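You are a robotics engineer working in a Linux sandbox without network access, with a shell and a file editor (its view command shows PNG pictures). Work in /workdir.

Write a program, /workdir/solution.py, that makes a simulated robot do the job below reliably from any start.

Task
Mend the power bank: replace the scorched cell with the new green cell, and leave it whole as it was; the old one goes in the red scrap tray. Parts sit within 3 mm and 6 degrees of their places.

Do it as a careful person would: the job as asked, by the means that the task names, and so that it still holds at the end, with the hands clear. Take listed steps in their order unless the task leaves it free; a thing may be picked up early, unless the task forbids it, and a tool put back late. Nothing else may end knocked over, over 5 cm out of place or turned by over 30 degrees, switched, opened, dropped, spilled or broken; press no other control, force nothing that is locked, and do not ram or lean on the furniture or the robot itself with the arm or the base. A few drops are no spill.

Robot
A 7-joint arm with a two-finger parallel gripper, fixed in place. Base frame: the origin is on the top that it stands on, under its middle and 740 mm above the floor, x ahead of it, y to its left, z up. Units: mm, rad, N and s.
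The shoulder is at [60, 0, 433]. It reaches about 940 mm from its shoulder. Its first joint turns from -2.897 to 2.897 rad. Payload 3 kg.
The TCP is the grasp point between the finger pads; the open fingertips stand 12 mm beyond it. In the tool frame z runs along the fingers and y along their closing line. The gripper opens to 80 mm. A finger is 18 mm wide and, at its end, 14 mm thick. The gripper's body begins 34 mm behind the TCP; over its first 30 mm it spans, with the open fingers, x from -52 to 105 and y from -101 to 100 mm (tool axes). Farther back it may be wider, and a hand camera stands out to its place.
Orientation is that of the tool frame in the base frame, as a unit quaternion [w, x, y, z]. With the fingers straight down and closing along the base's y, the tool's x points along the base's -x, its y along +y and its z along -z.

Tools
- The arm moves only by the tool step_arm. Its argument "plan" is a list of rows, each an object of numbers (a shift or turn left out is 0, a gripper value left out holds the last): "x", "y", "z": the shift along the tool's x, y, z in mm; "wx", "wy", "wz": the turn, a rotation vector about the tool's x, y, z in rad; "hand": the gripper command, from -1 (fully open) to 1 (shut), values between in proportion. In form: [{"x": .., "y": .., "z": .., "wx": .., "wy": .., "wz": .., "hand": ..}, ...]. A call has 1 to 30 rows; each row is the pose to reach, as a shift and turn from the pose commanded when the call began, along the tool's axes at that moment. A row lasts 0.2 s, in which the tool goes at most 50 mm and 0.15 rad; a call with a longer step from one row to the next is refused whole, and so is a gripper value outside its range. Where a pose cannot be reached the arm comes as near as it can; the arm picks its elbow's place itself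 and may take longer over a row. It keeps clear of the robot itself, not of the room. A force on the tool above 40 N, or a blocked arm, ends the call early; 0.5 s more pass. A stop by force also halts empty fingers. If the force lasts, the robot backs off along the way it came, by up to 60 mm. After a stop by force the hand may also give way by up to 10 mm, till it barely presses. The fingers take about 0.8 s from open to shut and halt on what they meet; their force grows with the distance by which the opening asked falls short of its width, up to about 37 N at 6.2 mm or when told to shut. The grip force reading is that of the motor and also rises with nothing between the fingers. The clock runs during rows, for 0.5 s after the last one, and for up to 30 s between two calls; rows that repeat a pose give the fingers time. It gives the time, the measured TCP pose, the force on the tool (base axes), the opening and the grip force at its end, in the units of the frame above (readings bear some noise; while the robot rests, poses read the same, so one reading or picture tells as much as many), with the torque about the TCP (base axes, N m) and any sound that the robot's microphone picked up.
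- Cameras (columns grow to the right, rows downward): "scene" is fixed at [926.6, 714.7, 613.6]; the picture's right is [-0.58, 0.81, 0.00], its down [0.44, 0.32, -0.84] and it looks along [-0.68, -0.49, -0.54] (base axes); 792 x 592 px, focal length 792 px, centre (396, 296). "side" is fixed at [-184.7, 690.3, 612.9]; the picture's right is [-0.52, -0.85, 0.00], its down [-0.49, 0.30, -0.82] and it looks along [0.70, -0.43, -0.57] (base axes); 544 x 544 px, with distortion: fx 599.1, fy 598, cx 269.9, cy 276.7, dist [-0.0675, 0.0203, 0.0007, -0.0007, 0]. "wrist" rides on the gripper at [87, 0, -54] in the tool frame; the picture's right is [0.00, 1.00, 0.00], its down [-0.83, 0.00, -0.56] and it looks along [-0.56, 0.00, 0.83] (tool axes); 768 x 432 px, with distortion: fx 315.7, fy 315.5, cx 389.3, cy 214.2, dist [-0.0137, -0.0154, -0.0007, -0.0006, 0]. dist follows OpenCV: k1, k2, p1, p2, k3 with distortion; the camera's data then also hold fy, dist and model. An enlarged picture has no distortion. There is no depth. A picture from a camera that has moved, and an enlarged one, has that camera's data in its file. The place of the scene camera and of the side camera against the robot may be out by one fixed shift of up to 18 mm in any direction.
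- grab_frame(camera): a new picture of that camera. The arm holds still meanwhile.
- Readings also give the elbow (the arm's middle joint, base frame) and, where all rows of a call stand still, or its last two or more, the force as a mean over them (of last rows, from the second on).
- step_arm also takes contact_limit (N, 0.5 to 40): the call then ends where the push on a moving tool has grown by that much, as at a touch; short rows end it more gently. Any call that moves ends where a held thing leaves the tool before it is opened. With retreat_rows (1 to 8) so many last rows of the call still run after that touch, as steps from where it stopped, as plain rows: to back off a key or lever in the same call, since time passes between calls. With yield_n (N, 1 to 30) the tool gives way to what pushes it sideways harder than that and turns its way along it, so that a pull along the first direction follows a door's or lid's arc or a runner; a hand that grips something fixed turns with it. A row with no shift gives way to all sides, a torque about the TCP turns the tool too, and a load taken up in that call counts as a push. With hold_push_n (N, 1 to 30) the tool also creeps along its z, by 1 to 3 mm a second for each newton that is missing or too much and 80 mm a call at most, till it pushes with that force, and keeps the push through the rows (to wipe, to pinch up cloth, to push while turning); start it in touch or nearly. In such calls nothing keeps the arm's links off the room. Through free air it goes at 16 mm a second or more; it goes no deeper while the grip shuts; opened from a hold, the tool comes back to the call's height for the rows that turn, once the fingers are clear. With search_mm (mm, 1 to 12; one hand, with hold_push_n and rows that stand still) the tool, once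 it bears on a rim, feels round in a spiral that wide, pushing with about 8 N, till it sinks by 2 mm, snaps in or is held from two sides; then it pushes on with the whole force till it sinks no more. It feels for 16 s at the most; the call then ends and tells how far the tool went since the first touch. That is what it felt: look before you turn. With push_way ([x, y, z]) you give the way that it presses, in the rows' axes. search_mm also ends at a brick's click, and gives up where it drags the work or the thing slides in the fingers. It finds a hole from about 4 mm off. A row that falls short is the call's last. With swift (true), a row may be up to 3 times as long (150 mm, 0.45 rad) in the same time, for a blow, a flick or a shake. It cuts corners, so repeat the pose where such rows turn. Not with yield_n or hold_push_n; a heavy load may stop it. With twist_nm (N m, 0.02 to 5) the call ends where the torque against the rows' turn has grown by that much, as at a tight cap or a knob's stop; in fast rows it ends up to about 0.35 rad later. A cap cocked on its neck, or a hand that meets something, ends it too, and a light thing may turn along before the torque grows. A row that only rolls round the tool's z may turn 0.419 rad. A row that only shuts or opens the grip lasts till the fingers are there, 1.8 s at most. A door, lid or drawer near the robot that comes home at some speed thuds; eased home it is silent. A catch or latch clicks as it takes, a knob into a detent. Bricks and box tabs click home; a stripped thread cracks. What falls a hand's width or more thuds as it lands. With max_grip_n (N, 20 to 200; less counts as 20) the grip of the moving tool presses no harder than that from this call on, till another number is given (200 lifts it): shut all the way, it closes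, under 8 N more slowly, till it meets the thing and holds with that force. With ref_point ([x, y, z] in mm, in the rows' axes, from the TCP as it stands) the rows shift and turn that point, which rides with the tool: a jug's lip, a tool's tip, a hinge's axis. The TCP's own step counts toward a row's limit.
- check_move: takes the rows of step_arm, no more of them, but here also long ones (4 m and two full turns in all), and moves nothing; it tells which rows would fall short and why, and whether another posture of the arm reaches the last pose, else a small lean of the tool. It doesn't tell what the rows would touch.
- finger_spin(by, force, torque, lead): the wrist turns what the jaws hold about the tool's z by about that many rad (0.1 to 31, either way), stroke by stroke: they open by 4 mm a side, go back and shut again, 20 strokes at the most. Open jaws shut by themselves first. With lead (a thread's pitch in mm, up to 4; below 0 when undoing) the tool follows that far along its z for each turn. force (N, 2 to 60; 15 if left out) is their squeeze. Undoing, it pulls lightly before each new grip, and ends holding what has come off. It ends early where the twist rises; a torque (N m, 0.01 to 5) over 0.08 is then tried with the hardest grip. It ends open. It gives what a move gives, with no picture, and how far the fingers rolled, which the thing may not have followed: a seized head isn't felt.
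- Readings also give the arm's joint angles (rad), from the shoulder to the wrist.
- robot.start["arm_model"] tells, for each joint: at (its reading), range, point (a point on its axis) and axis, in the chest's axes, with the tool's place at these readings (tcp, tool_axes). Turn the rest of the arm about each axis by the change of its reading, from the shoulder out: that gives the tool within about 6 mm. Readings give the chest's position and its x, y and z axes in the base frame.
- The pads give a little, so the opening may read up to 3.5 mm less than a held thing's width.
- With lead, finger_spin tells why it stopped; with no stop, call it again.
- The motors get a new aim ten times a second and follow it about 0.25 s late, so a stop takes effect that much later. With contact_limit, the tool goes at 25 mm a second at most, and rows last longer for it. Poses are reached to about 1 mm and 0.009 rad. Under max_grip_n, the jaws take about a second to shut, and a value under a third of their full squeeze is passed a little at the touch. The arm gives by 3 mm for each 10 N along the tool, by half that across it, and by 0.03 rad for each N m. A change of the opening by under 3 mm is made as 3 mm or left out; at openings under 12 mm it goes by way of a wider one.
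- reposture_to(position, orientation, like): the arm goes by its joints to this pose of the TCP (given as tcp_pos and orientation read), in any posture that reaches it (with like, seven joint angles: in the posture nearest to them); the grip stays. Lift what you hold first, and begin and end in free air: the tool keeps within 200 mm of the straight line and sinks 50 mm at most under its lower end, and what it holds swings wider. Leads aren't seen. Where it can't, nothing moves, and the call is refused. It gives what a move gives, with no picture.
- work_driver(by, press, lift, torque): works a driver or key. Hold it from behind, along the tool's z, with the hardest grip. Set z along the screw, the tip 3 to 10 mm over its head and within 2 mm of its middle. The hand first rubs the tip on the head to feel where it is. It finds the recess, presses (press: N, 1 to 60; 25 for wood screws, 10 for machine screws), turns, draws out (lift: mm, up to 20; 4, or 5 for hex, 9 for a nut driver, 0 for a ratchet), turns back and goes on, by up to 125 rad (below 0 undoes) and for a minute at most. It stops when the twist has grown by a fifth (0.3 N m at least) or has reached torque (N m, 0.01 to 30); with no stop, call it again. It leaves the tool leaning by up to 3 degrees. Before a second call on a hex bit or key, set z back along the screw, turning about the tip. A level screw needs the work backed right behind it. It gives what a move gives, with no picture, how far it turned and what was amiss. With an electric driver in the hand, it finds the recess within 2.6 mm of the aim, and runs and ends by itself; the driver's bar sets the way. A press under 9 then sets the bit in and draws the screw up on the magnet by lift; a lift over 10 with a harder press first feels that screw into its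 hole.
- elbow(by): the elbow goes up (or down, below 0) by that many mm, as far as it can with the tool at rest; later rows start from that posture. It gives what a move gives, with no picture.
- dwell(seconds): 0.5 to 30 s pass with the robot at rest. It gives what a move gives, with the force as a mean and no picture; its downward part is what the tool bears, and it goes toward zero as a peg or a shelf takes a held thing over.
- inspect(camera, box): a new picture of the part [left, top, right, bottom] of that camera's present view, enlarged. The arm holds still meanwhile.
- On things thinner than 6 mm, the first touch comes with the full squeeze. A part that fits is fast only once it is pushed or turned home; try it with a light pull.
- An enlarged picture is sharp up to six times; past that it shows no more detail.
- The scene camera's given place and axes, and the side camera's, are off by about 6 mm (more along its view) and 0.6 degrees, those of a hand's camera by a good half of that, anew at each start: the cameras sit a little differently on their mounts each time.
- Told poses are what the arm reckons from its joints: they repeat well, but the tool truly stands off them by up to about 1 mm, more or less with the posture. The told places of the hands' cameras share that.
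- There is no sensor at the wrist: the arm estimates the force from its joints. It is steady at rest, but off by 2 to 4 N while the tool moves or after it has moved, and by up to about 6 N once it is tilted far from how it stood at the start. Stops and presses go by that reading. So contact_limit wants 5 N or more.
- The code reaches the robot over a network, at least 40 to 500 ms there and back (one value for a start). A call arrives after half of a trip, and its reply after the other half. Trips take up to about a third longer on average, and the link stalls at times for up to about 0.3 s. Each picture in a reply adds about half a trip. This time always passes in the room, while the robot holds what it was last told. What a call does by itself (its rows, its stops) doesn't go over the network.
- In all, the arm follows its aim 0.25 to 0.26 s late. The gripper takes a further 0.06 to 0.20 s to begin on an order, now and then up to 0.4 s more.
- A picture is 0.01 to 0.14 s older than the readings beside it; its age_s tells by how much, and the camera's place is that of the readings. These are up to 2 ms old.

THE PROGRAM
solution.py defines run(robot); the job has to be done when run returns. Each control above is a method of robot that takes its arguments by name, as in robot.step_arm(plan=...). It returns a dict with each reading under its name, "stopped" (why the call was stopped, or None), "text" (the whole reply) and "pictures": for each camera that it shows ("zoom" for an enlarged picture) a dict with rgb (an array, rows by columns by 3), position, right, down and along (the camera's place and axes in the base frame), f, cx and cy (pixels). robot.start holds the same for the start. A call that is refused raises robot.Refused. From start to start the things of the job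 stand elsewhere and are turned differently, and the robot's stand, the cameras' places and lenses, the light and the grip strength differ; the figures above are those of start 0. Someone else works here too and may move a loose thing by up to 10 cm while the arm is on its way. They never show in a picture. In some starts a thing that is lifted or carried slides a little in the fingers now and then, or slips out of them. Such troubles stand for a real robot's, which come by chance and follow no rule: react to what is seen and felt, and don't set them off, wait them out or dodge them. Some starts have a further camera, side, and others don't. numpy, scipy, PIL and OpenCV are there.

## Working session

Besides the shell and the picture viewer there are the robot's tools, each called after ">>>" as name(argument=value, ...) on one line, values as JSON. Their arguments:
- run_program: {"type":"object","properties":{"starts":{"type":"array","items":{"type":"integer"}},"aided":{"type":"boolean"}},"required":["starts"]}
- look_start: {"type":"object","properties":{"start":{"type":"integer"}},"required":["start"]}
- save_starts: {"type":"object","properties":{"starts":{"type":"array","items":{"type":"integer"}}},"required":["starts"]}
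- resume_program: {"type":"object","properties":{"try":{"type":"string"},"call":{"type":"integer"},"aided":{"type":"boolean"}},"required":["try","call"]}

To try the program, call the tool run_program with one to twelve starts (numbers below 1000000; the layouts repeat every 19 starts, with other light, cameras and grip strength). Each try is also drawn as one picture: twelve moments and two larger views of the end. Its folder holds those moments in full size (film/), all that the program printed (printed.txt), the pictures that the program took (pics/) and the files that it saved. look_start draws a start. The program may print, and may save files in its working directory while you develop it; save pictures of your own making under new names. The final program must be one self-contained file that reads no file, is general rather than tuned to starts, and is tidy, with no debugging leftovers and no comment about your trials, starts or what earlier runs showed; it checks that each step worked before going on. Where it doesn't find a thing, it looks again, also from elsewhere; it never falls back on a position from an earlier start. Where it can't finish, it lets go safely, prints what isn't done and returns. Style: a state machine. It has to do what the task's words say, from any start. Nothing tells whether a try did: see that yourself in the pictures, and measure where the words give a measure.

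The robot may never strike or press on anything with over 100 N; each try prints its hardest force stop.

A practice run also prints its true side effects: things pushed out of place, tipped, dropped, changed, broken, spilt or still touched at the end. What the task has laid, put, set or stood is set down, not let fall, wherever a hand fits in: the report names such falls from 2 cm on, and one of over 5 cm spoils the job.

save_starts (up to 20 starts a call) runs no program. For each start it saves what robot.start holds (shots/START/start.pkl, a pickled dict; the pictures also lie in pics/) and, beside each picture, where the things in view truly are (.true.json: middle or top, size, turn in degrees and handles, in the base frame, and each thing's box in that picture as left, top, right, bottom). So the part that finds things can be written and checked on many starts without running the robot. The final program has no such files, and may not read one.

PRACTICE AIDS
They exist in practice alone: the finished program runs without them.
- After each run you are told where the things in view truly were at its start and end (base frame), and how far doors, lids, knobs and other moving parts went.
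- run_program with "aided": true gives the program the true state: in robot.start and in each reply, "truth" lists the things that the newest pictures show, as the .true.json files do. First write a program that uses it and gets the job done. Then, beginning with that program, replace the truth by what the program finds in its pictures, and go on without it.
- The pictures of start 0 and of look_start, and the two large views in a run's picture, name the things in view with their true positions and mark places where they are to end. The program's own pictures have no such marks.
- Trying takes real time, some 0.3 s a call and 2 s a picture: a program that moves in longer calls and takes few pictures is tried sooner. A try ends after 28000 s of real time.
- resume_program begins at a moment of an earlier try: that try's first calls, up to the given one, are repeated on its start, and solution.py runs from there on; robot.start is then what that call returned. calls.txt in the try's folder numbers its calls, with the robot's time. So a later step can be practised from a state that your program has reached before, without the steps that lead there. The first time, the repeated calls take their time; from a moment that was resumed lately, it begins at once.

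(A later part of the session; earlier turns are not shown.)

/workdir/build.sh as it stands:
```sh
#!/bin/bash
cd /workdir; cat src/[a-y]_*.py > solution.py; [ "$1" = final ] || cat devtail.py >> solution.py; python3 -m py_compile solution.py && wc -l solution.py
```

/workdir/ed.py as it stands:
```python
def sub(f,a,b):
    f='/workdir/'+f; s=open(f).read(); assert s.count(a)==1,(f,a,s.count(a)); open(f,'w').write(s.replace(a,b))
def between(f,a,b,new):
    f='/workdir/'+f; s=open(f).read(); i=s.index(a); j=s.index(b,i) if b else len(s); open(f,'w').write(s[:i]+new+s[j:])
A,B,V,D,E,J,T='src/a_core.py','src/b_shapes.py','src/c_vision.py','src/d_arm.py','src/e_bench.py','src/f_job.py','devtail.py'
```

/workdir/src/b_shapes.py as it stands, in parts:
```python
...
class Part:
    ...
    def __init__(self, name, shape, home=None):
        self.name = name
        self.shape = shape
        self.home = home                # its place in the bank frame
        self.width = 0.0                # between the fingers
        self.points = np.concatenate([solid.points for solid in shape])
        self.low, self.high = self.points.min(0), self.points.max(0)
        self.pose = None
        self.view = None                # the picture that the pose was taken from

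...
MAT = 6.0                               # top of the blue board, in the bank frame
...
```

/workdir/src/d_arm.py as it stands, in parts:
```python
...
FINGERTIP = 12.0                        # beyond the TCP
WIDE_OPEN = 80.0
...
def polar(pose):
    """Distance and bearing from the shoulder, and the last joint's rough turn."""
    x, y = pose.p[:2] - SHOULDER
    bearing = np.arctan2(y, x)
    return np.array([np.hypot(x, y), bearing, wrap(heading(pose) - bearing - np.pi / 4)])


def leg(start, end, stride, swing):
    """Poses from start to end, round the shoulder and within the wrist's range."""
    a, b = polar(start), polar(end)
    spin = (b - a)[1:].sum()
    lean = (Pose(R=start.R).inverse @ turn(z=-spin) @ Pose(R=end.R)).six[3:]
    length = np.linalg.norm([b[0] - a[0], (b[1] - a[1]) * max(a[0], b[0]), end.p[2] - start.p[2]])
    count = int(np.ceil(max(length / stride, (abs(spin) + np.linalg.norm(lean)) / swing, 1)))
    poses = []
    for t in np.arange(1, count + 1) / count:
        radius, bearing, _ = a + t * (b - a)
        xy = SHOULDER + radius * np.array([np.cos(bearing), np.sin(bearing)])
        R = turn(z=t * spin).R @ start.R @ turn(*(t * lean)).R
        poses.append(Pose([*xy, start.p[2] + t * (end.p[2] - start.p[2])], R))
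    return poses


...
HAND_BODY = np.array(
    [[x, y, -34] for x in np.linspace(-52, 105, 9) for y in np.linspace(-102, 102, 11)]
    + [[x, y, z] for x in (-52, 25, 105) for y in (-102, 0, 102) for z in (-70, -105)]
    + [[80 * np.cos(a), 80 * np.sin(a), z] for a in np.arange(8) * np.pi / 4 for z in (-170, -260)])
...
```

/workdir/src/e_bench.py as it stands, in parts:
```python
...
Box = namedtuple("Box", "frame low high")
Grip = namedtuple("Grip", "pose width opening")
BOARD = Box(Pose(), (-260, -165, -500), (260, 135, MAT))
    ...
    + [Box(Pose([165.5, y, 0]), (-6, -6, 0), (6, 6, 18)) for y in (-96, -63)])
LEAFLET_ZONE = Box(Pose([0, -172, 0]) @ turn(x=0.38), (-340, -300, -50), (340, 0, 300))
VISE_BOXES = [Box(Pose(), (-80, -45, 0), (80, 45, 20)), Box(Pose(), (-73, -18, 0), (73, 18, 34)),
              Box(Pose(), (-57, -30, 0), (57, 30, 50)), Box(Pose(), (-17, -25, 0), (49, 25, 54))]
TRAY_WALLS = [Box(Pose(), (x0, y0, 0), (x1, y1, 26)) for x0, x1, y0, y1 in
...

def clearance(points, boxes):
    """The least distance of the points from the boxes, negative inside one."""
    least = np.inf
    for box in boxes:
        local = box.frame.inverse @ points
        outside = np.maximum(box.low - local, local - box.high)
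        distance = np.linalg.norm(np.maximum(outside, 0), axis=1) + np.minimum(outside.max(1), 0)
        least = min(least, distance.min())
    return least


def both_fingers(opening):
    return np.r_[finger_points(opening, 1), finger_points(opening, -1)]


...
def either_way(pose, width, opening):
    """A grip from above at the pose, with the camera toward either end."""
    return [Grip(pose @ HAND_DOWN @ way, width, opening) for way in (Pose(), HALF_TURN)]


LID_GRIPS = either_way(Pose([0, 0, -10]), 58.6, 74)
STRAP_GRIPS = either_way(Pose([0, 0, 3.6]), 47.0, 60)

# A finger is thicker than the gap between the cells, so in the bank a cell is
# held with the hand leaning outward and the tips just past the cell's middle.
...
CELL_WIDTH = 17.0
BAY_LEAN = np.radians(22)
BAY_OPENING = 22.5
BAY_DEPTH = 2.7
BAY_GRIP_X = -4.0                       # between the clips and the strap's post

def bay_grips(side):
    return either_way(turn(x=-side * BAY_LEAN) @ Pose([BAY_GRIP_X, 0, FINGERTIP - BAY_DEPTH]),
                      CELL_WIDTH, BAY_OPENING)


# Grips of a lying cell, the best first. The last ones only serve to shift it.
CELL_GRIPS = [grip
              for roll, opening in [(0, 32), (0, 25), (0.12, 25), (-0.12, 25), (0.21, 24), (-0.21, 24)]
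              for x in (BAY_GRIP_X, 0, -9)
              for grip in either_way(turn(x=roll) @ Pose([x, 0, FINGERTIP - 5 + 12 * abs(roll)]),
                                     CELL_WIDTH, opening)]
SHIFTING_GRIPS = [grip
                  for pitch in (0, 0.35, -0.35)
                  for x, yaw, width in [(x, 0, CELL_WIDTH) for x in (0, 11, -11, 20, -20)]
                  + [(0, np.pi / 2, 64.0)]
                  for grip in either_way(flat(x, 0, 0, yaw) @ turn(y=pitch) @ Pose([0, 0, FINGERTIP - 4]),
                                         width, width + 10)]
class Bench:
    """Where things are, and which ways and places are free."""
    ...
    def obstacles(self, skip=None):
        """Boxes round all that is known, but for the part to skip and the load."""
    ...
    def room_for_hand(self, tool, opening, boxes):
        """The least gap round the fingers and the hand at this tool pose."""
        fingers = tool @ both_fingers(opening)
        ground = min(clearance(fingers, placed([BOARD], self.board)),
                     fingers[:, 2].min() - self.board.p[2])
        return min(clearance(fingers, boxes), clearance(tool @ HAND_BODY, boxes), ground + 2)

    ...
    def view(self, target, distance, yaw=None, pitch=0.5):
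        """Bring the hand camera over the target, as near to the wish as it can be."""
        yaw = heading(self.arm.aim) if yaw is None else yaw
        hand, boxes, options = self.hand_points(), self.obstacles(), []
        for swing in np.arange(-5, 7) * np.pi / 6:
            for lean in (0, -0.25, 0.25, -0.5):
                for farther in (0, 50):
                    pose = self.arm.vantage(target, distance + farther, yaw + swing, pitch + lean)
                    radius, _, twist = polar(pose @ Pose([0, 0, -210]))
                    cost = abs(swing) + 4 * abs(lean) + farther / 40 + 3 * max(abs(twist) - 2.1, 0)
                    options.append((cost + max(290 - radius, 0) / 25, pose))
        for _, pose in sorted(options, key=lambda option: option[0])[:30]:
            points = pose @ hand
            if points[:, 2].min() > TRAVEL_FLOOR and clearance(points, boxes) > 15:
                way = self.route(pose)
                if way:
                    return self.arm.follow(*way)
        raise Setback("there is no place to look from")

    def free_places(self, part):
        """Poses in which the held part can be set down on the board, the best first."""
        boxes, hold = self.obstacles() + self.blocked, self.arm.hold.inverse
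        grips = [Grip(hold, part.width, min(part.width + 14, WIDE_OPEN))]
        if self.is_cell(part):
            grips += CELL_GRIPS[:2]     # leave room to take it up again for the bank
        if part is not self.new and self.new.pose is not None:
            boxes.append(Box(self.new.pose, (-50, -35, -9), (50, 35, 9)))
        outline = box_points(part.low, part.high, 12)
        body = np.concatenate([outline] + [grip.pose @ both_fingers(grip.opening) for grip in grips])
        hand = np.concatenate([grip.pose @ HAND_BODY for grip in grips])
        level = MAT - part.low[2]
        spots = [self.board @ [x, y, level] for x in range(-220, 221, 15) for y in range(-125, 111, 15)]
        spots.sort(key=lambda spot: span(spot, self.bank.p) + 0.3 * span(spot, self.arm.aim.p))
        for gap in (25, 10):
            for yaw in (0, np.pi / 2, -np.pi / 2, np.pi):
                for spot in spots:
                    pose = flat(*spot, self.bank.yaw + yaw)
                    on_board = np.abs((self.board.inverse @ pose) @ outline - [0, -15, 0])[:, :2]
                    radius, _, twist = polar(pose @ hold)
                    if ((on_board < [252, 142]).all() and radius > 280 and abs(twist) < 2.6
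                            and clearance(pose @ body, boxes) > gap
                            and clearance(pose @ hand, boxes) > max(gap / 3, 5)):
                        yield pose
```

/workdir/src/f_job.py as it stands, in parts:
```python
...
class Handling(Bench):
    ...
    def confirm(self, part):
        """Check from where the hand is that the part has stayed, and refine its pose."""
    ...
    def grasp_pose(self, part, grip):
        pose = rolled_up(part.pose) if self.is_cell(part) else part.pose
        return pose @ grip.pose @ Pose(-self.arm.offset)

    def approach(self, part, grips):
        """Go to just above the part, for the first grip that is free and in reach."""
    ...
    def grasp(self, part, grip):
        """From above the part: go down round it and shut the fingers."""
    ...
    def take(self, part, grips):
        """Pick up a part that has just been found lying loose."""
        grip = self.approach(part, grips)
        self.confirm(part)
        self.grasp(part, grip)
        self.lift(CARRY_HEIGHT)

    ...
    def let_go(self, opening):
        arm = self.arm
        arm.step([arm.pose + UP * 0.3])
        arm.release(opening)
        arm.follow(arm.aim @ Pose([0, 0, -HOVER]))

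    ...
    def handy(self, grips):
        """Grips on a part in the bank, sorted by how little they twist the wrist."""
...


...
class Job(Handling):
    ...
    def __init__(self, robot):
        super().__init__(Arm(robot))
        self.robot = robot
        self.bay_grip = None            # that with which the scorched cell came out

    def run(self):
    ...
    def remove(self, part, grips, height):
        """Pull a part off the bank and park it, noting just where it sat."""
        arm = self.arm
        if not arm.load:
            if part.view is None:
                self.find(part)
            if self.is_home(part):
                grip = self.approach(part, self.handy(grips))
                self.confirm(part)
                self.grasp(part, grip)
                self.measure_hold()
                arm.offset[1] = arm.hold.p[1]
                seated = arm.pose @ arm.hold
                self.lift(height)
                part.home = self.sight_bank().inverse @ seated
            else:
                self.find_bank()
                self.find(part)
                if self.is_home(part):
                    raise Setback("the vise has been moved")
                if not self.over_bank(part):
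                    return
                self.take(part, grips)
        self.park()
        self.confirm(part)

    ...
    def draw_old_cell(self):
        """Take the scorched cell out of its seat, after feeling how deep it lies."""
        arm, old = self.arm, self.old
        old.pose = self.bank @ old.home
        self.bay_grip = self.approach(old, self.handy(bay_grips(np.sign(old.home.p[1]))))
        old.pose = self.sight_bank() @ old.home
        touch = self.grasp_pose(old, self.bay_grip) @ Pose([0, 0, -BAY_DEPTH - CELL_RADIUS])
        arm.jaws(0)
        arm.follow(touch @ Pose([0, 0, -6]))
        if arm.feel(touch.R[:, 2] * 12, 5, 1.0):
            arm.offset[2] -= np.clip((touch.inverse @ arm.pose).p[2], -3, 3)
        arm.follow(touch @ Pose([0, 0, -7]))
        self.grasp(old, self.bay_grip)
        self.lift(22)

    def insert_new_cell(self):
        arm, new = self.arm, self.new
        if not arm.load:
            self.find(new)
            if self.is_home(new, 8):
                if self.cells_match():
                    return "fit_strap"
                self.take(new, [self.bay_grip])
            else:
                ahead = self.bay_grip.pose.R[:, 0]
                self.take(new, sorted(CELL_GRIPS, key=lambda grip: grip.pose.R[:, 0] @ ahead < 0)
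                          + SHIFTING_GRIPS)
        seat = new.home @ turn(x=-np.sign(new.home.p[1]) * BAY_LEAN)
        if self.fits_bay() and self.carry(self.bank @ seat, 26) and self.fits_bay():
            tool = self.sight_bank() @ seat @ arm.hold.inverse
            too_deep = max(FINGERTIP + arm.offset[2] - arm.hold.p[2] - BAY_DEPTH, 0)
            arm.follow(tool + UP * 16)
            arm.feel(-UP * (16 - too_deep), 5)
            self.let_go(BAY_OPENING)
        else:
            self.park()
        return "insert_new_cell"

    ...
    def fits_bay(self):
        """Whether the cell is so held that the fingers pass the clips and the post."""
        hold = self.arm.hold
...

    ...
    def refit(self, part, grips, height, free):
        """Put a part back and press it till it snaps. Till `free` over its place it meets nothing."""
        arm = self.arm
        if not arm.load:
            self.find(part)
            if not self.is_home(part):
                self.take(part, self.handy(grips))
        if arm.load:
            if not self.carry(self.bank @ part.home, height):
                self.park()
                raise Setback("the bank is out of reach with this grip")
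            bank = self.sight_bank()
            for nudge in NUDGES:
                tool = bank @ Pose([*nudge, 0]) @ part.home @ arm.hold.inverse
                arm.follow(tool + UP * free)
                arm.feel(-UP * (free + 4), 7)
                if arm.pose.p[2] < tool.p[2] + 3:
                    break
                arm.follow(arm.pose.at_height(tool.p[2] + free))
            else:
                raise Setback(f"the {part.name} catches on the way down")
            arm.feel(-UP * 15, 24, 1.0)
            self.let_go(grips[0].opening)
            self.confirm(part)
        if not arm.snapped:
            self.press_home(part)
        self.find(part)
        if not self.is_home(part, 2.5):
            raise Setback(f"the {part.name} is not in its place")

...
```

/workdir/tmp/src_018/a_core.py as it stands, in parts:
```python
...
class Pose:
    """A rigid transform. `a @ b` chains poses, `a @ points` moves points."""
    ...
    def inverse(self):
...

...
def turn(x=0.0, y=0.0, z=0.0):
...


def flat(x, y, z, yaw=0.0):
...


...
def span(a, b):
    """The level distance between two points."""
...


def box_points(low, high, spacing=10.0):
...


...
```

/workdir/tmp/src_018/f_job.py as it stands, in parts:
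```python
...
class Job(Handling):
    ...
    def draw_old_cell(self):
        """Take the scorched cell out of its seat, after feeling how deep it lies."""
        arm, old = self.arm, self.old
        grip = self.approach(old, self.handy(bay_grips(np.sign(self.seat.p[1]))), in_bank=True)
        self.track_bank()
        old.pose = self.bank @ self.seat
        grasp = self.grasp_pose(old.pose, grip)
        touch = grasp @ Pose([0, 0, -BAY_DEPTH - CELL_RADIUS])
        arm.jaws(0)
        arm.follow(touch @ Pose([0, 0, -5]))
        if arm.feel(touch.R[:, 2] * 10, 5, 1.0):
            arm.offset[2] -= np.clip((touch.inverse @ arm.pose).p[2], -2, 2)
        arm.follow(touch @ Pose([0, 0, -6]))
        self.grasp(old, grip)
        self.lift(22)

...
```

View /workdir/runs/020_start8/film.png

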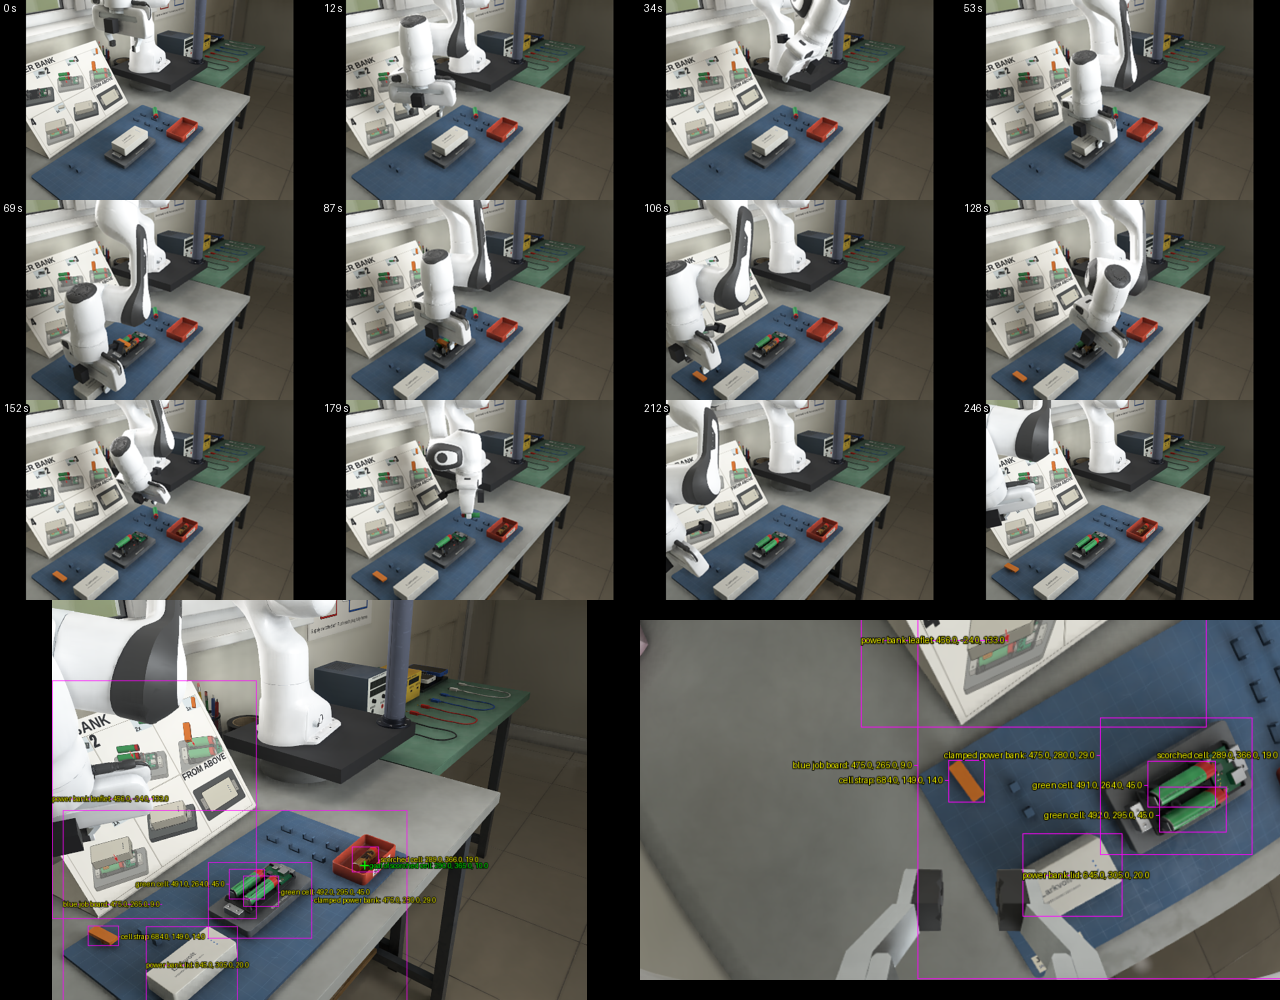

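```bash
cd /workdir && python3 - <<'EOF'
exec(open('/workdir/ed.py').read())
sub(E,'turn(x=0.38)','turn(x=0.58)')
sub(E,'(-340, -300, -50), (340, 0, 300)','(-340, -300, -50), (340, 0, 350)')
sub(E,'Box(Pose(), (-57, -30, 0), (57, 30, 50)), Box(Pose(), (-17, -25, 0), (49, 25, 54))','Box(Pose(), (-57, -30, 0), (57, 30, 48)), Box(Pose(), (-21, -25, 0), (53, 25, 54))')
between(E,'def clearance(','def both_fingers','''def clearance(points, boxes):
    """The least distance of each set of points from the boxes, negative inside one."""
    least = np.full(points.shape[:-2], np.inf)
    for box in boxes:
        local = box.frame.inverse @ points
        outside = np.maximum(box.low - local, local - box.high)
        distance = np.linalg.norm(np.maximum(outside, 0), axis=-1) + np.minimum(outside.max(-1), 0)
        least = np.minimum(least, distance.min(-1))
    return least


''')
between(E,'LID_GRIPS =','# A finger is thicker','''# Grips of each part, the best first.
LID_GRIPS = [grip for opening in (74, 65) for x in (0, 18, -18, 38, -38)
             for grip in either_way(Pose([x, 0, -10]), 58.6, opening)]
STRAP_GRIPS = (either_way(Pose([0, 0, 3.6]), 47.0, 60) + either_way(Pose([0, 0, 3.6]), 47.0, 53)
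               + [grip for y in (0, 13, -13) for grip in either_way(flat(0, y, 4.5, np.pi / 2), 14.5, 25)])

''')
sub(E,'# Grips of a lying cell, the best first. The last ones only serve to shift it.\n','# A lying cell that leaves no room for the first kind is shifted with the second.\n')
sub(E,'''                    radius, _, twist = polar(pose @ Pose([0, 0, -210]))
                    cost = abs(swing) + 4 * abs(lean) + farther / 40 + 3 * max(abs(twist) - 2.1, 0)
                    options.append((cost + max(290 - radius, 0) / 25, pose))
''','''                    radius, _, twist = polar(pose @ Pose([0, 0, -210]))
                    strain = 3 * max(abs(twist) - 2.1, 0) + max(290 - radius, radius - 700, 0) / 25
                    options.append((abs(swing) + 4 * abs(lean) + farther / 40 + strain, pose))
''')
between(E,'    def free_places',None,'''    def free_places(self, part):
        """Poses in which the held part can be set down and taken up again, the best first."""
        boxes = self.obstacles() + self.blocked
        if part is not self.new and self.new.pose is not None:
            boxes.append(Box(self.new.pose, (-50, -35, -9), (50, 35, 9)))
        grips = [Grip(self.arm.hold.inverse, part.width, min(part.width + 14, WIDE_OPEN))]
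        grips += [part.grip] if part.grip else []
        outline = box_points(part.low, part.high, 12)
        grid = np.array([[x, y, MAT - part.low[2]]
                         for x in range(-240, 241, 12) for y in range(-120, 121, 12)])
        spots, options = self.board @ grid, []
        for yaw in np.arange(-3, 5) * np.pi / 4:
            def spread(points):
                return spots[:, None] + turn(z=self.board.yaw + yaw) @ points

            on_board = np.abs(self.board.inverse @ spread(outline) - [0, -15, 0])[..., :2] < [252, 142]
            gaps = [clearance(spread(outline), boxes)]
            for grip in grips:
                gaps.append(clearance(spread(grip.pose @ both_fingers(grip.opening)), boxes))
                gaps.append(3 * clearance(spread(grip.pose @ HAND_BODY), boxes))
            gap = np.min(gaps, 0)
            for k in np.flatnonzero(on_board.all((1, 2)) & (gap > 5)):
                pose = flat(*spots[k], self.board.yaw + yaw)
                if all(polar(tool)[0] > 270 and abs(polar(tool)[2]) < 2.6
                       for tool in (pose @ grip.pose for grip in grips)):
                    near_edge = max(-30 - grid[k, 1], grid[k, 1] - 70, 0)
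                    options.append((span(pose.p, self.bank.p) + 0.3 * span(pose.p, self.arm.aim.p)
                                    + 2 * near_edge + 40 * abs(yaw) - 7 * min(gap[k], 22), pose))
        return [pose for _, pose in sorted(options, key=lambda option: option[0])]
''')
sub(B,'''        self.width = 0.0                # between the fingers
''','''        self.grip = None                # the one that is known to serve there
        self.width = 0.0                # between the fingers
''')
sub(J,'''        """Pick up a part that has just been found lying loose."""
        grip = self.approach(part, grips)
''','''        """Pick up a part that has just been found, if possible as it is to go back."""
        if part.grip:
            grips = sorted(grips, key=lambda grip: grip.pose.R[0, 0] * part.grip.pose.R[0, 0] < 0.98)
        grip = self.approach(part, grips)
''')
sub(J,'''                grip = self.approach(part, self.handy(grips))
                self.confirm(part)
                self.grasp(part, grip)
''','''                part.grip = self.approach(part, self.handy(grips[:2]))
                self.confirm(part)
                self.grasp(part, part.grip)
''')
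sub(J,'''        self.bay_grip = None            # that with which the scorched cell came out
''','')
sub(J,'''        self.bay_grip = self.approach(old, self.handy(bay_grips(np.sign(old.home.p[1]))))
''','''        grip = self.approach(old, self.handy(bay_grips(old.home)))
        self.new.grip = max(CELL_GRIPS[:2], key=lambda other: other.pose.R[0, 0] * grip.pose.R[0, 0])
''')
sub(J,'touch = self.grasp_pose(old, self.bay_grip)','touch = self.grasp_pose(old, grip)')
sub(J,'self.grasp(old, self.bay_grip)','self.grasp(old, grip)')
between(J,'''                self.take(new, [self.bay_grip])''','''        if self.fits_bay() and''','''                self.take(new, bay_grips(new.home))
            else:
                self.take(new, CELL_GRIPS + SHIFTING_GRIPS)
        seat = new.home @ lean(new.home)
''')
between(E,'def bay_grips','# A lying cell','''def lean(seat):
    return turn(x=-np.sign(seat.p[1]) * BAY_LEAN)


def bay_grips(seat):
    return either_way(lean(seat) @ Pose([BAY_GRIP_X, 0, FINGERTIP - BAY_DEPTH]), CELL_WIDTH, BAY_OPENING)


''')
sub(J,'self.take(part, self.handy(grips))','self.take(part, grips)')
sub(J,'self.let_go(grips[0].opening)','self.let_go(part.width + 12)')
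s=open('/workdir/'+E).read()
s=s.replace('for lean in (0, -0.25, 0.25, -0.5)','for nod in (0, -0.25, 0.25, -0.5)').replace('pitch + lean','pitch + nod').replace('4 * abs(lean)','4 * abs(nod)')
open('/workdir/'+E,'w').write(s)
s=open('/workdir/'+D).read()
s=s.replace('lean = (Pose(R=start.R)','tilt = (Pose(R=start.R)').replace('np.linalg.norm(lean)','np.linalg.norm(tilt)').replace('(t * lean)','(t * tilt)')
open('/workdir/'+D,'w').write(s)
EOF
cat > tmp/t7.py <<'EOF'
exec(open('/workdir/dev.py').read())
import time
class FA: pass
def sim(bank,cell,tray):
    a=FA(); b=Bench(a); b.board=b.bank=bank
    b.new.pose=bank@flat(*cell[:2],15.2,np.radians(cell[2])); b.tray.pose=bank@flat(*tray[:2],6,np.radians(tray[2]))
    out=[]
    for part,grips in [(b.lid,LID_GRIPS),(b.strap,STRAP_GRIPS),(b.new,None)]:
        if grips: g=min(grips[:2],key=lambda g:abs(polar(bank@g.pose)[2])); part.grip=g; way=g; a.aim=bank@g.pose
        else:
            part.grip=max(CELL_GRIPS[:2],key=lambda o:o.pose.R[0,0]*way.pose.R[0,0]); a.load=None
            bx=b.obstacles(part); ok=[(k,g) for k,g in enumerate(CELL_GRIPS+SHIFTING_GRIPS) if b.room_for_hand(part.pose@g.pose,g.opening,bx)>4 and abs(polar(part.pose@g.pose)[2])<2.7]
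            if not ok: out.append('NO GRIP'); break
            k,g=ok[0]; out.append(('grip',k,k<len(CELL_GRIPS))); a.aim=part.pose@g.pose
        a.load=part; a.hold=g.pose.inverse; part.width=g.width
        t=time.time(); P=b.free_places(part)
        if not P: out.append('NONE'); continue
        part.pose=P[0]; q=bank.inverse@P[0]; out.append((q.p[:2].round().astype(int).tolist(),round(np.degrees(q.yaw)),len(P),round(time.time()-t,1)))
    return out
T=(-185,85,0); B0=flat(475,280,0); B1=flat(499,-173,0,-np.pi/4); B2=flat(425,280,0); B7=flat(463,-138,0,-np.pi/4)
for n,(bk,c,t) in enumerate([(B0,(-240,2,-7),T),(B1,(-233,-58,63),T),(B2,(-211,-13,95),T),(flat(475,180,0),(105,-37,-91),T),(B1,(-218,-59,-111),T),(B0,(-234,0,-46),T),(B0,(-197,-71,-18),T),(B7,(-230,-67,-52),T),(B0,(-227,-69,-138),T),(B0,(-102,40,92),(-235,8,93)),(B0,(-228,-26,-164),T),(B0,(-233,-13,129),T),(B2,(-238,-14,152),T),(B0,(-216,-23,82),T),(flat(230,375,0,-np.pi/2),(-240,14,30),T),(B0,(-225,-37,155),T),(B7,(-235,-49,103),T),(B2,(-222,-6,153),T),(B0,(4,111,109),T)]):
    print(n,*sim(bk,c,t))
EOF
python3 tmp/t7.py
```

```text
0 ([168, 24], 0, 218, 9.9) ([-108, -24], 0, 659, 6.5) ('grip', 0, True) ([-24, 96], -45, 544, 8.3)
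1 ([168, 24], 0, 219, 8.8) ([-108, -24], 0, 733, 7.8) ('grip', 0, True) ([-24, 96], -45, 604, 8.5)
2 ([168, 24], 0, 225, 9.6) ([-108, -24], 0, 652, 6.5) ('grip', 58, False) ([-24, 84], 0, 127, 6.4)
3 ([180, 72], 0, 86, 10.8) ([-108, -24], 0, 575, 6.5) NO GRIP
4 ([168, 24], 0, 219, 8.7) ([-108, -24], 0, 721, 8.1) ('grip', 46, False) ([-24, 84], 0, 226, 8.3)
5 ([168, 24], 0, 218, 11.5) ([-108, -24], 0, 647, 6.7) ('grip', 0, True) ([-24, 96], -45, 544, 6.8)
6 ([168, 24], 0, 218, 9.6) ([-108, -24], 0, 640, 6.6) ('grip', 68, False) ([-72, 84], 0, 101, 8.3)
7 ([168, 24], 0, 218, 13.4) ([-108, -24], 0, 704, 10.1) ('grip', 0, True) ([-24, 96], -45, 595, 10.0)
8 ([168, 24], 0, 218, 13.7) ([-108, -24], 0, 641, 10.2) ('grip', 0, True) ([-24, 96], -45, 544, 9.9)
9 ([168, 24], 0, 218, 14.1) ([0, 72], 90, 596, 10.0) ('grip', 47, False) ([-144, 72], -45, 248, 10.0)
10 ([168, 24], 0, 218, 15.0) ([-108, -24], 0, 641, 9.5) ('grip', 0, True) ([-24, 96], -45, 544, 9.7)
11 ([168, 24], 0, 218, 13.5) ([-108, -24], 0, 645, 9.8) ('grip', 0, True) ([-24, 96], -45, 544, 9.2)
12 ([168, 24], 0, 225, 13.5) ([-108, -24], 0, 656, 8.2) ('grip', 0, True) ([-24, 96], -45, 551, 9.5)
13 ([168, 24], 0, 218, 10.6) ([-108, -24], 0, 645, 9.4) ('grip', 46, False) ([-24, 84], 0, 195, 9.6)
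14 ([168, 24], 0, 174, 14.8) ([-108, -12], 0, 708, 9.3) ('grip', 1, True) ([-24, 84], 0, 535, 9.9)
15 ([168, 24], 0, 218, 12.9) ([-108, -24], 0, 641, 10.1) ('grip', 0, True) ([-24, 96], -45, 544, 9.8)
16 ([168, 24], 0, 218, 13.1) ([-108, -24], 0, 704, 8.6) ('grip', 0, True) ([-24, 96], -45, 595, 9.4)
17 ([168, 24], 0, 225, 13.3) ([-108, -24], 0, 654, 9.9) ('grip', 2, True) ([-36, 96], -45, 551, 8.5)
18 ([168, 24], 0, 210, 12.3) ([-108, -24], 0, 558, 11.3) ('grip', 48, False) ([36, 84], 0, 276, 10.1)
```

```bash
cd /workdir && python3 - <<'EOF'
exec(open('/workdir/ed.py').read())
between(E,'def clearance(','def both_fingers','''def clearance(points, boxes):
    """The least distance of each set of points from the boxes, negative inside one."""
    least = np.full(points.shape[:-2], np.inf)
    columns = points.reshape(-1, 3).T
    for box in boxes:
        low, high = np.array([box.low, box.high], float)[..., None]
        local = box.frame.R.T @ (columns - box.frame.p[:, None])
        outside = np.abs(local - (low + high) / 2) - (high - low) / 2
        distance = np.sqrt((np.maximum(outside, 0) ** 2).sum(0)) + np.minimum(outside.max(0), 0)
        least = np.minimum(least, distance.reshape(points.shape[:-1]).min(-1))
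    return least


''')
between(E,'''        outline = box_points(part.low, part.high, 12)
        grid''',None,'''        outline = box_points(part.low, part.high, 12)
        bodies = [(outline, 1)] + [(grip.pose @ both_fingers(grip.opening), 1) for grip in grips]
        bodies += [(grip.pose @ HAND_BODY, 3) for grip in grips]
        options = []
        for yaw in np.arange(-3, 5) * np.pi / 4:
            spots = np.array([[x, y, MAT - part.low[2]]
                              for x in range(-240, 241, 12) for y in range(-120, 121, 12)])
            corners = spots[:, None] + turn(z=yaw) @ box_points(part.low, part.high, 200)
            inside = (corners > np.add(BOARD.low, 8)) & (corners < np.add(BOARD.high, -8))
            gaps = np.where(inside[..., :2].all((1, 2)), 22.0, 0.0)
            for points, weight in bodies:
                spots, gaps = spots[gaps > 5], gaps[gaps > 5]
                there = self.board @ (spots[:, None] + turn(z=yaw) @ points)
                gaps = np.minimum(gaps, weight * clearance(there, boxes))
            for spot, gap in zip(spots[gaps > 5], gaps[gaps > 5]):
                pose = self.board @ flat(*spot, yaw)
                if all(radius > 270 and abs(twist) < 2.6
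                       for radius, _, twist in (polar(pose @ grip.pose) for grip in grips)):
                    far = span(pose.p, self.bank.p) + 0.3 * span(pose.p, self.arm.aim.p)
                    near_edge = max(-30 - spot[1], spot[1] - 70, 0)
                    options.append((far + 2 * near_edge + 40 * abs(yaw) - 7 * gap, pose))
        return [pose for _, pose in sorted(options, key=lambda option: option[0])]
''')
EOF
python3 tmp/t7.py | head -8; ./build.sh
```

```text
0 ([168, 24], 0, 218, 1.0) ([-108, -24], 0, 659, 0.7) ('grip', 0, True) ([-24, 96], -45, 544, 0.7)
1 ([168, 24], 0, 219, 1.1) ([-108, -24], 0, 733, 0.7) ('grip', 0, True) ([-24, 96], -45, 607, 0.7)
2 ([168, 24], 0, 225, 1.1) ([-108, -24], 0, 652, 0.6) ('grip', 58, False) ([-24, 84], 0, 127, 0.5)
3 ([180, 72], 0, 86, 1.0) ([-108, -24], 0, 575, 0.6) NO GRIP
4 ([168, 24], 0, 219, 1.2) ([-108, -24], 0, 721, 0.8) ('grip', 46, False) ([-24, 84], 0, 226, 0.6)
5 ([168, 24], 0, 218, 1.2) ([-108, -24], 0, 647, 0.7) ('grip', 0, True) ([-24, 96], -45, 544, 0.6)
6 ([168, 24], 0, 218, 1.0) ([-108, -24], 0, 640, 0.7) ('grip', 68, False) ([-72, 84], 0, 101, 0.5)
7 ([168, 24], 0, 218, 1.1) ([-108, -24], 0, 704, 0.7) ('grip', 0, True) ([-24, 96], -45, 597, 0.6)
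1503 solution.py
```

```bash
cd /workdir && cat > rep.py <<'EOF'
import sys,glob,re
for d in sorted(glob.glob(f'/workdir/runs/{sys.argv[1]}*/'),key=lambda d:(d.split('/')[-2][:3],int(re.findall(r'start(\d+)',d)[0]))):
    try: L=open(d+'log.txt').read().splitlines()
    except: continue
    state=ctx='';nud={};sup={};sets=[];press=[];cm=[];takes=[];last=[]
    for l in L:
        t=l.split('] ',1)[-1]
        if re.fullmatch('[A-Z_]+',t): state=t
        elif t.startswith('SETBACK'): sets.append(l[:80])
        elif re.match(r' [a-z]',t):
            ctx=t.split()[0]
            if ctx=='press_home': press.append(t.split()[1])
            if ctx=='take': takes.append(t.split()[1])
        elif t.startswith('  fit'):
            c=t.split('[')[0][6:].strip(); s=float(t.split()[-1]); last.append(eval(re.findall(r'\[[^\]]*\]',t)[1]))
            if ctx in('confirm','measure_hold','sight_bank','cells_match'): sup[c]=min(sup.get(c,1),s)
        elif 'cells_match ->' in t:
            a,b=last[-2:]; cm.append((t.split()[-1],[round(x-y,1) for x,y in zip(a,[b[0],b[1]+31.1]+b[2:])][:3],round(a[4]-b[4],1)))
        elif "'contact_limit': 7" in t and state in('FIT_LID','FIT_STRAP') and ctx=='sight_bank': nud[state[4:]]=nud.get(state[4:],0)+1
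    print(d.split('/')[-2],'chk',sum('check would' in l for l in L),'nudge',nud,'press',press,'takes',takes,sup,cm)
    for s in sets[:4]: print('      ',s)
    if any('Traceback' in l for l in L): print('   CRASH')
EOF
python3 rep.py 020
```

```text
020_start3 chk 0 nudge {} press [] takes ['new'] {'white': 0.72, 'not blue': 0.89, 'orange': 0.86, 'brown': 0.47, 'red': 0.99, 'green': 0.94} []
       [132] SETBACK there is no place for the new cell
       [133] SETBACK there is no place for the new cell
       [133] SETBACK there is no place for the new cell
       [133] SETBACK there is no place for the new cell
020_start4 chk 2 nudge {'STRAP': 1, 'LID': 1} press [] takes ['new', 'new', 'strap', 'lid'] {'white': 0.71, 'not blue': 0.9, 'orange': 0.89, 'brown': 0.5, 'red': 0.99, 'green': 0.83} [('True', [-0.8, 0.4, 0.5], 0.2)]
020_start5 chk 4 nudge {'STRAP': 1, 'LID': 1} press [] takes ['new', 'strap', 'lid'] {'white': 0.73, 'not blue': 0.99, 'orange': 0.89, 'brown': 0.52, 'red': 1, 'green': 0.77} [('True', [0.4, -1.0, 0.3], 0.2)]
020_start6 chk 4 nudge {'STRAP': 1, 'LID': 1} press [] takes ['new', 'new', 'strap', 'lid'] {'white': 0.74, 'not blue': 0.87, 'orange': 0.87, 'brown': 0.51, 'red': 0.98, 'green': 0.28} [('True', [-0.2, -0.7, 0.5], 0.2)]
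020_start7 chk 124 nudge {} press [] takes ['new'] {'white': 0.79, 'not blue': 0.98, 'orange': 0.91, 'brown': 0.33, 'red': 0.99, 'green': 0.78} []
       [148] SETBACK there is no place for the new cell
       [159] SETBACK there is no place for the new cell
       [170] SETBACK there is no place for the new cell
       [181] SETBACK there is no place for the new cell
020_start8 chk 8 nudge {} press [] takes ['new', 'strap', 'strap', 'strap', 'strap', 'strap', 'strap', 'strap', 'strap', 'strap', 'strap'] {'white': 0.75, 'not blue': 0.86, 'orange': 0.0, 'brown': 0.5, 'red': 0.99, 'green': 0.78} [('True', [0.3, -0.6, 0.4], 0.3)]
       [161] SETBACK the strap is not where it was expected
       [173] SETBACK there is no way to grip the strap
       [177] SETBACK there is no way to grip the strap
       [181] SETBACK there is no way to grip the strap
020_start9 chk 4 nudge {} press [] takes ['new', 'new', 'strap', 'strap', 'strap', 'strap', 'strap', 'strap', 'strap', 'strap', 'strap', 'strap'] {'white': 0.72, 'not blue': 0.85, 'orange': 0.92, 'brown': 0.76, 'red': 0.99, 'green': 0.83} [('True', [-0.6, -0.7, 0.4], 0.3)]
       [183] SETBACK there is no way to grip the strap
       [187] SETBACK there is no way to grip the strap
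       [191] SETBACK there is no way to grip the strap
       [195] SETBACK there is no way to grip the strap
020_start10 chk 4 nudge {'STRAP': 1, 'LID': 1} press [] takes ['new', 'strap', 'lid'] {'white': 0.72, 'not blue': 0.95, 'orange': 0.92, 'brown': 0.53, 'red': 0.97, 'green': 0.78} [('True', [-0.4, -0.5, 0.2], 0.1)]
020_start11 chk 4 nudge {'STRAP': 1, 'LID': 1} press [] takes ['new', 'strap', 'lid'] {'white': 0.74, 'not blue': 0.83, 'orange': 0.89, 'brown': 0.54, 'red': 0.99, 'green': 0.76} [('True', [-0.6, -0.7, 0.6], 0.3)]
020_start12 chk 60 nudge {'STRAP': 1, 'LID': 4} press [] takes ['new', 'new', 'strap', 'lid'] {'white': 0.73, 'not blue': 0.67, 'orange': 0.92, 'brown': 0.57, 'red': 0.99, 'green': 0.8} [('True', [0.1, -0.6, 0.2], 0.2)]
020_start13 chk 2 nudge {'STRAP': 1, 'LID': 6} press [] takes ['new', 'new', 'strap', 'lid'] {'white': 0.77, 'not blue': 0.78, 'orange': 0.88, 'brown': 0.51, 'red': 0.99, 'green': 0.76} [('True', [0.3, -0.2, 0.3], 0.3)]
020_start14 chk 0 nudge {'STRAP': 1, 'LID': 1} press [] takes ['new', 'strap', 'lid'] {'white': 0.91, 'not blue': 0.9, 'orange': 0.92, 'brown': 0.67, 'red': 1, 'green': 0.71} [('True', [0.2, -0.4, 0.2], -0.2)]
```

```bash
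cd /workdir && for s in 12 13; do echo == $s; grep -A14 -m1 "grasp lid" runs/020_start$s/log.txt | grep "fit\|hold \["| cut -c1-150;  grep -A1 -m1 "sight_bank" runs/020_start$s/log.txt | tail -1; grep -m1 home runs/020_start$s/log.txt; awk '/FIT_LID/{c++} c>=1' runs/020_start$s/log.txt | awk '/measure_hold/{c++} c>=2' | cut -c1-135 | head -27 | grep -v "step [12] " ; done; grep "check would\|^\[[0-9]*\]  [a-z]" runs/020_start12/log.txt | awk '/check/{n++; last=$0; next} {if(n)print n, prev, substr(last,1,170); n=0; prev=$0}'; grep -B3 -A4 "green.*sup 0.28" runs/020_start6/log.txt | cut -c1-150
```

```text
== 12
[42]   fit white [42] [0.68, 0.55, 63.2, -0.07, 0.11, -0.11] sup 0.99
[42]   hold [ -0.44   1.65 -10.11] [-0.04  0.11  0.09]
[46]   fit not blue [46] [0.17, 0.73, 0.0, 0.0, 0.0, -0.2] sup 0.87
[56]   home [ 0.52 -0.18 63.2  -0.    0.    0.  ]
[279]  measure_hold
[280]    TRUTH {'power bank lid': ([424.0, 279.0, 82.0], 180.0, 0)}
[280]   fit white [280] [0.14, -0.16, 95.72, -0.25, 0.25, -0.19] sup 0.92
[280]   hold [  0.35   2.   -10.24] [-0.09  0.48  0.28]
[280]  sight_bank
[281]    TRUTH {'power bank lid': ([425.0, 279.0, 82.0], 180.0, 0)}
[281]   fit not blue [281] [0.5, 0.17, 0.0, 0.0, 0.0, -0.92] sup 0.92
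[283]    step 18 {'contact_limit': 7} t 276.7 [425.7, 279.9, 63.6] F [1.1, 1.0, 0.8] T [-0.23, 0.11, 0.13] w 58.7 ["stopped in row 10: 
[286]    step 18 {'contact_limit': 7} t 281.9 [425.2, 280.7, 62.5] F [-0.6, 0.4, 0.2] T [-0.18, -0.08, 0.1] w 58.7 ["stopped in row 12:
[289]    step 18 {'contact_limit': 7} t 286.6 [425.0, 279.4, 63.4] F [1.0, 1.3, -0.3] T [-0.25, 0.11, 0.13] w 58.7 ["stopped in row 10:
[292]    step 18 {'contact_limit': 7} t 293.1 [424.9, 280.8, 53.7] F [0.4, 0.3, 1.1] T [-0.3, -0.22, 0.32] w 58.7 ["stopped in row 18: 
[293]    step 15 {'contact_limit': 24} t 295.9 [425.0, 280.8, 52.4] F [0.2, 0.0, 1.5] T [-0.3, -0.17, 0.29] w 58.7 ['heard: snap', "sto
[296]    step 3  t 299.1 [424.3, 281.1, 97.6] F [0.1, 0.5, -0.4] T [-0.24, 0.1, 0.09] w 73.6 
[296]  confirm lid
[297]    TRUTH {'power bank lid': ([425.0, 280.0, 49.0], 180.0, 0)}
[297]   fit white [297] [0.54, 0.54, 63.2, 0.0, 0.0, -0.56] sup 1.00
[297]  find lid
[299]    step 5  t 301.2 [457.5, 280.6, 161.6] F [0.6, 0.2, -0.1] T [-0.02, 0.07, -0.01] w 73.6 
== 13
[43]   fit white [43] [-0.78, 0.09, 63.45, -0.17, -0.19, -0.05] sup 0.99
[43]   hold [  0.62  -1.16 -10.19] [-0.06  0.04  0.01]
[47]    TRUTH {'power bank lid': ([474.0, 280.0, 82.0], -180.0, 0)}
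[57]   home [-0.44 -0.12 63.45 -0.   -0.   -0.  ]
[222]  measure_hold
[223]    TRUTH {'power bank lid': ([475.0, 280.0, 82.0], -180.0, 0)}
[223]   fit white [223] [-0.53, 0.31, 96.4, -0.19, -0.15, -0.04] sup 0.95
[223]   hold [ 0.32 -0.68 -9.25] [ 0.3  -0.15  0.23]
[223]  sight_bank
[224]   fit not blue [224] [-0.34, 0.43, 0.0, 0.0, 0.0, 0.09] sup 0.81
[226]    step 18 {'contact_limit': 7} t 274.8 [476.3, 279.0, 64.6] F [-1.9, 1.6, -0.6] T [-0.05, -0.1, 0.14] w 58.5 ["stopped in row 11
[229]    step 18 {'contact_limit': 7} t 279.5 [475.6, 280.0, 64.2] F [0.1, 0.0, -0.5] T [0.0, -0.03, 0.15] w 58.5 ["stopped in row 10: 
[232]    step 18 {'contact_limit': 7} t 284.2 [475.9, 279.1, 64.4] F [0.4, -0.9, 0.4] T [-0.01, 0.19, 0.06] w 58.5 ["stopped in row 10:
[235]    step 18 {'contact_limit': 7} t 289.0 [475.2, 280.7, 64.3] F [0.8, -1.0, 0.3] T [0.16, 0.07, 0.09] w 58.5 ["stopped in row 10: 
[238]    step 18 {'contact_limit': 7} t 293.7 [475.6, 278.1, 64.4] F [-1.5, -1.0, -0.6] T [0.28, -0.25, 0.1] w 58.5 ["stopped in row 10
[241]    step 18 {'contact_limit': 7} t 299.7 [476.6, 279.8, 54.9] F [0.2, 0.2, 0.3] T [-0.02, 0.13, 0.14] w 58.5 ["stopped in row 16: 
[242]    step 15 {'contact_limit': 24} t 302.1 [476.4, 280.0, 53.5] F [3.3, -2.9, -0.6] T [0.54, 0.61, -0.15] w 58.5 ['heard: snap', "s
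[245]    step 3  t 305.6 [476.3, 279.9, 99.0] F [-1.6, 1.4, -1.4] T [-0.03, -0.21, 0.13] w 73.3 
60 [119]  approach new cell [179]    check would fall short: row 3 (row 3: the arm would meet the robot's body; short by 20.0 mm and 0.0 rad; no clear posture reaches the last pose from here; i
[28]    step 13  t 38.1 [356.3, 297.2, 245.9] F [-0.5, -0.8, 0.6] T [0.13, -0.14, -0.07] w 79.9 
[29]   fit green [29] [-196.8, -71.64, 13.54, 0.01, 0.84, -18.43] sup 0.80
[29]   fit green [29] [-187.96, -75.14, 10.65, 0.03, 1.66, 161.96] sup 0.49
[29]   fit green [29] [-211.61, -66.98, 12.2, 0.03, 2.8, -18.71] sup 0.28
[29]   fit red [29] [-185.99, 85.72, -1.83, -1.69, 3.08, 0.91] sup 0.84
[29]   fit red [29] [-209.95, 85.59, -0.87, -0.75, 3.04, 0.85] sup 0.35
[29]   fit red [29] [-170.55, 86.25, -3.34, -1.0, -0.5, 0.03] sup 0.44
[29] REMOVE_LID
--
[134]    TRUTH {'green cell': ([278.0, 210.0, 52.0], 162.0, 1)}
[134]   fit green [134] [-196.38, -70.98, 51.84, -0.06, -0.03, -18.25] sup 0.64
[134]   fit green [134] [-196.38, -70.98, 51.84, -0.06, -0.03, -18.25] sup 0.64
[134]   fit green [134] [-195.95, -70.97, 47.97, -0.06, 7.17, -18.05] sup 0.28
[134]   fit green [134] [-195.56, -72.73, 56.09, 0.66, -10.86, -21.37] sup 0.68
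[134]   hold [-22.28  -0.94  13.4 ] [-0.    9.19  3.32]
[134]  park
[136]    step 21  t 198.2 [667.7, 229.3, 84.4] F [-0.9, 0.4, -1.1] T [-0.17, -0.19, -0.09] w 17.0 
```

```bash
cd /workdir && ls && ls runs | tail -5 && wc -l src/*.py solution.py && cat build.sh
```

```text
__pycache__
build.sh
cal1.py
dev.py
devtail.py
ed.py
ex1.py
ex10.py
ex11.py
ex2.py
ex3.py
ex4.py
ex5.py
ex6.py
ex7.py
ex8.py
ex9.py
geo.py
lib.py
mont.py
pics
rep.py
runs
sf.py
shots
solution.py
src
start0
tmp
020_start5
020_start6
020_start7
020_start8
020_start9
    87 src/a_core.py
    93 src/b_shapes.py
   278 src/c_vision.py
   184 src/d_arm.py
   210 src/e_bench.py
   585 src/f_job.py
  1503 solution.py
  2940 total
#!/bin/bash
cd /workdir; cat src/[a-y]_*.py > solution.py; [ "$1" = final ] || cat devtail.py >> solution.py; python3 -m py_compile solution.py && wc -l solution.py
```

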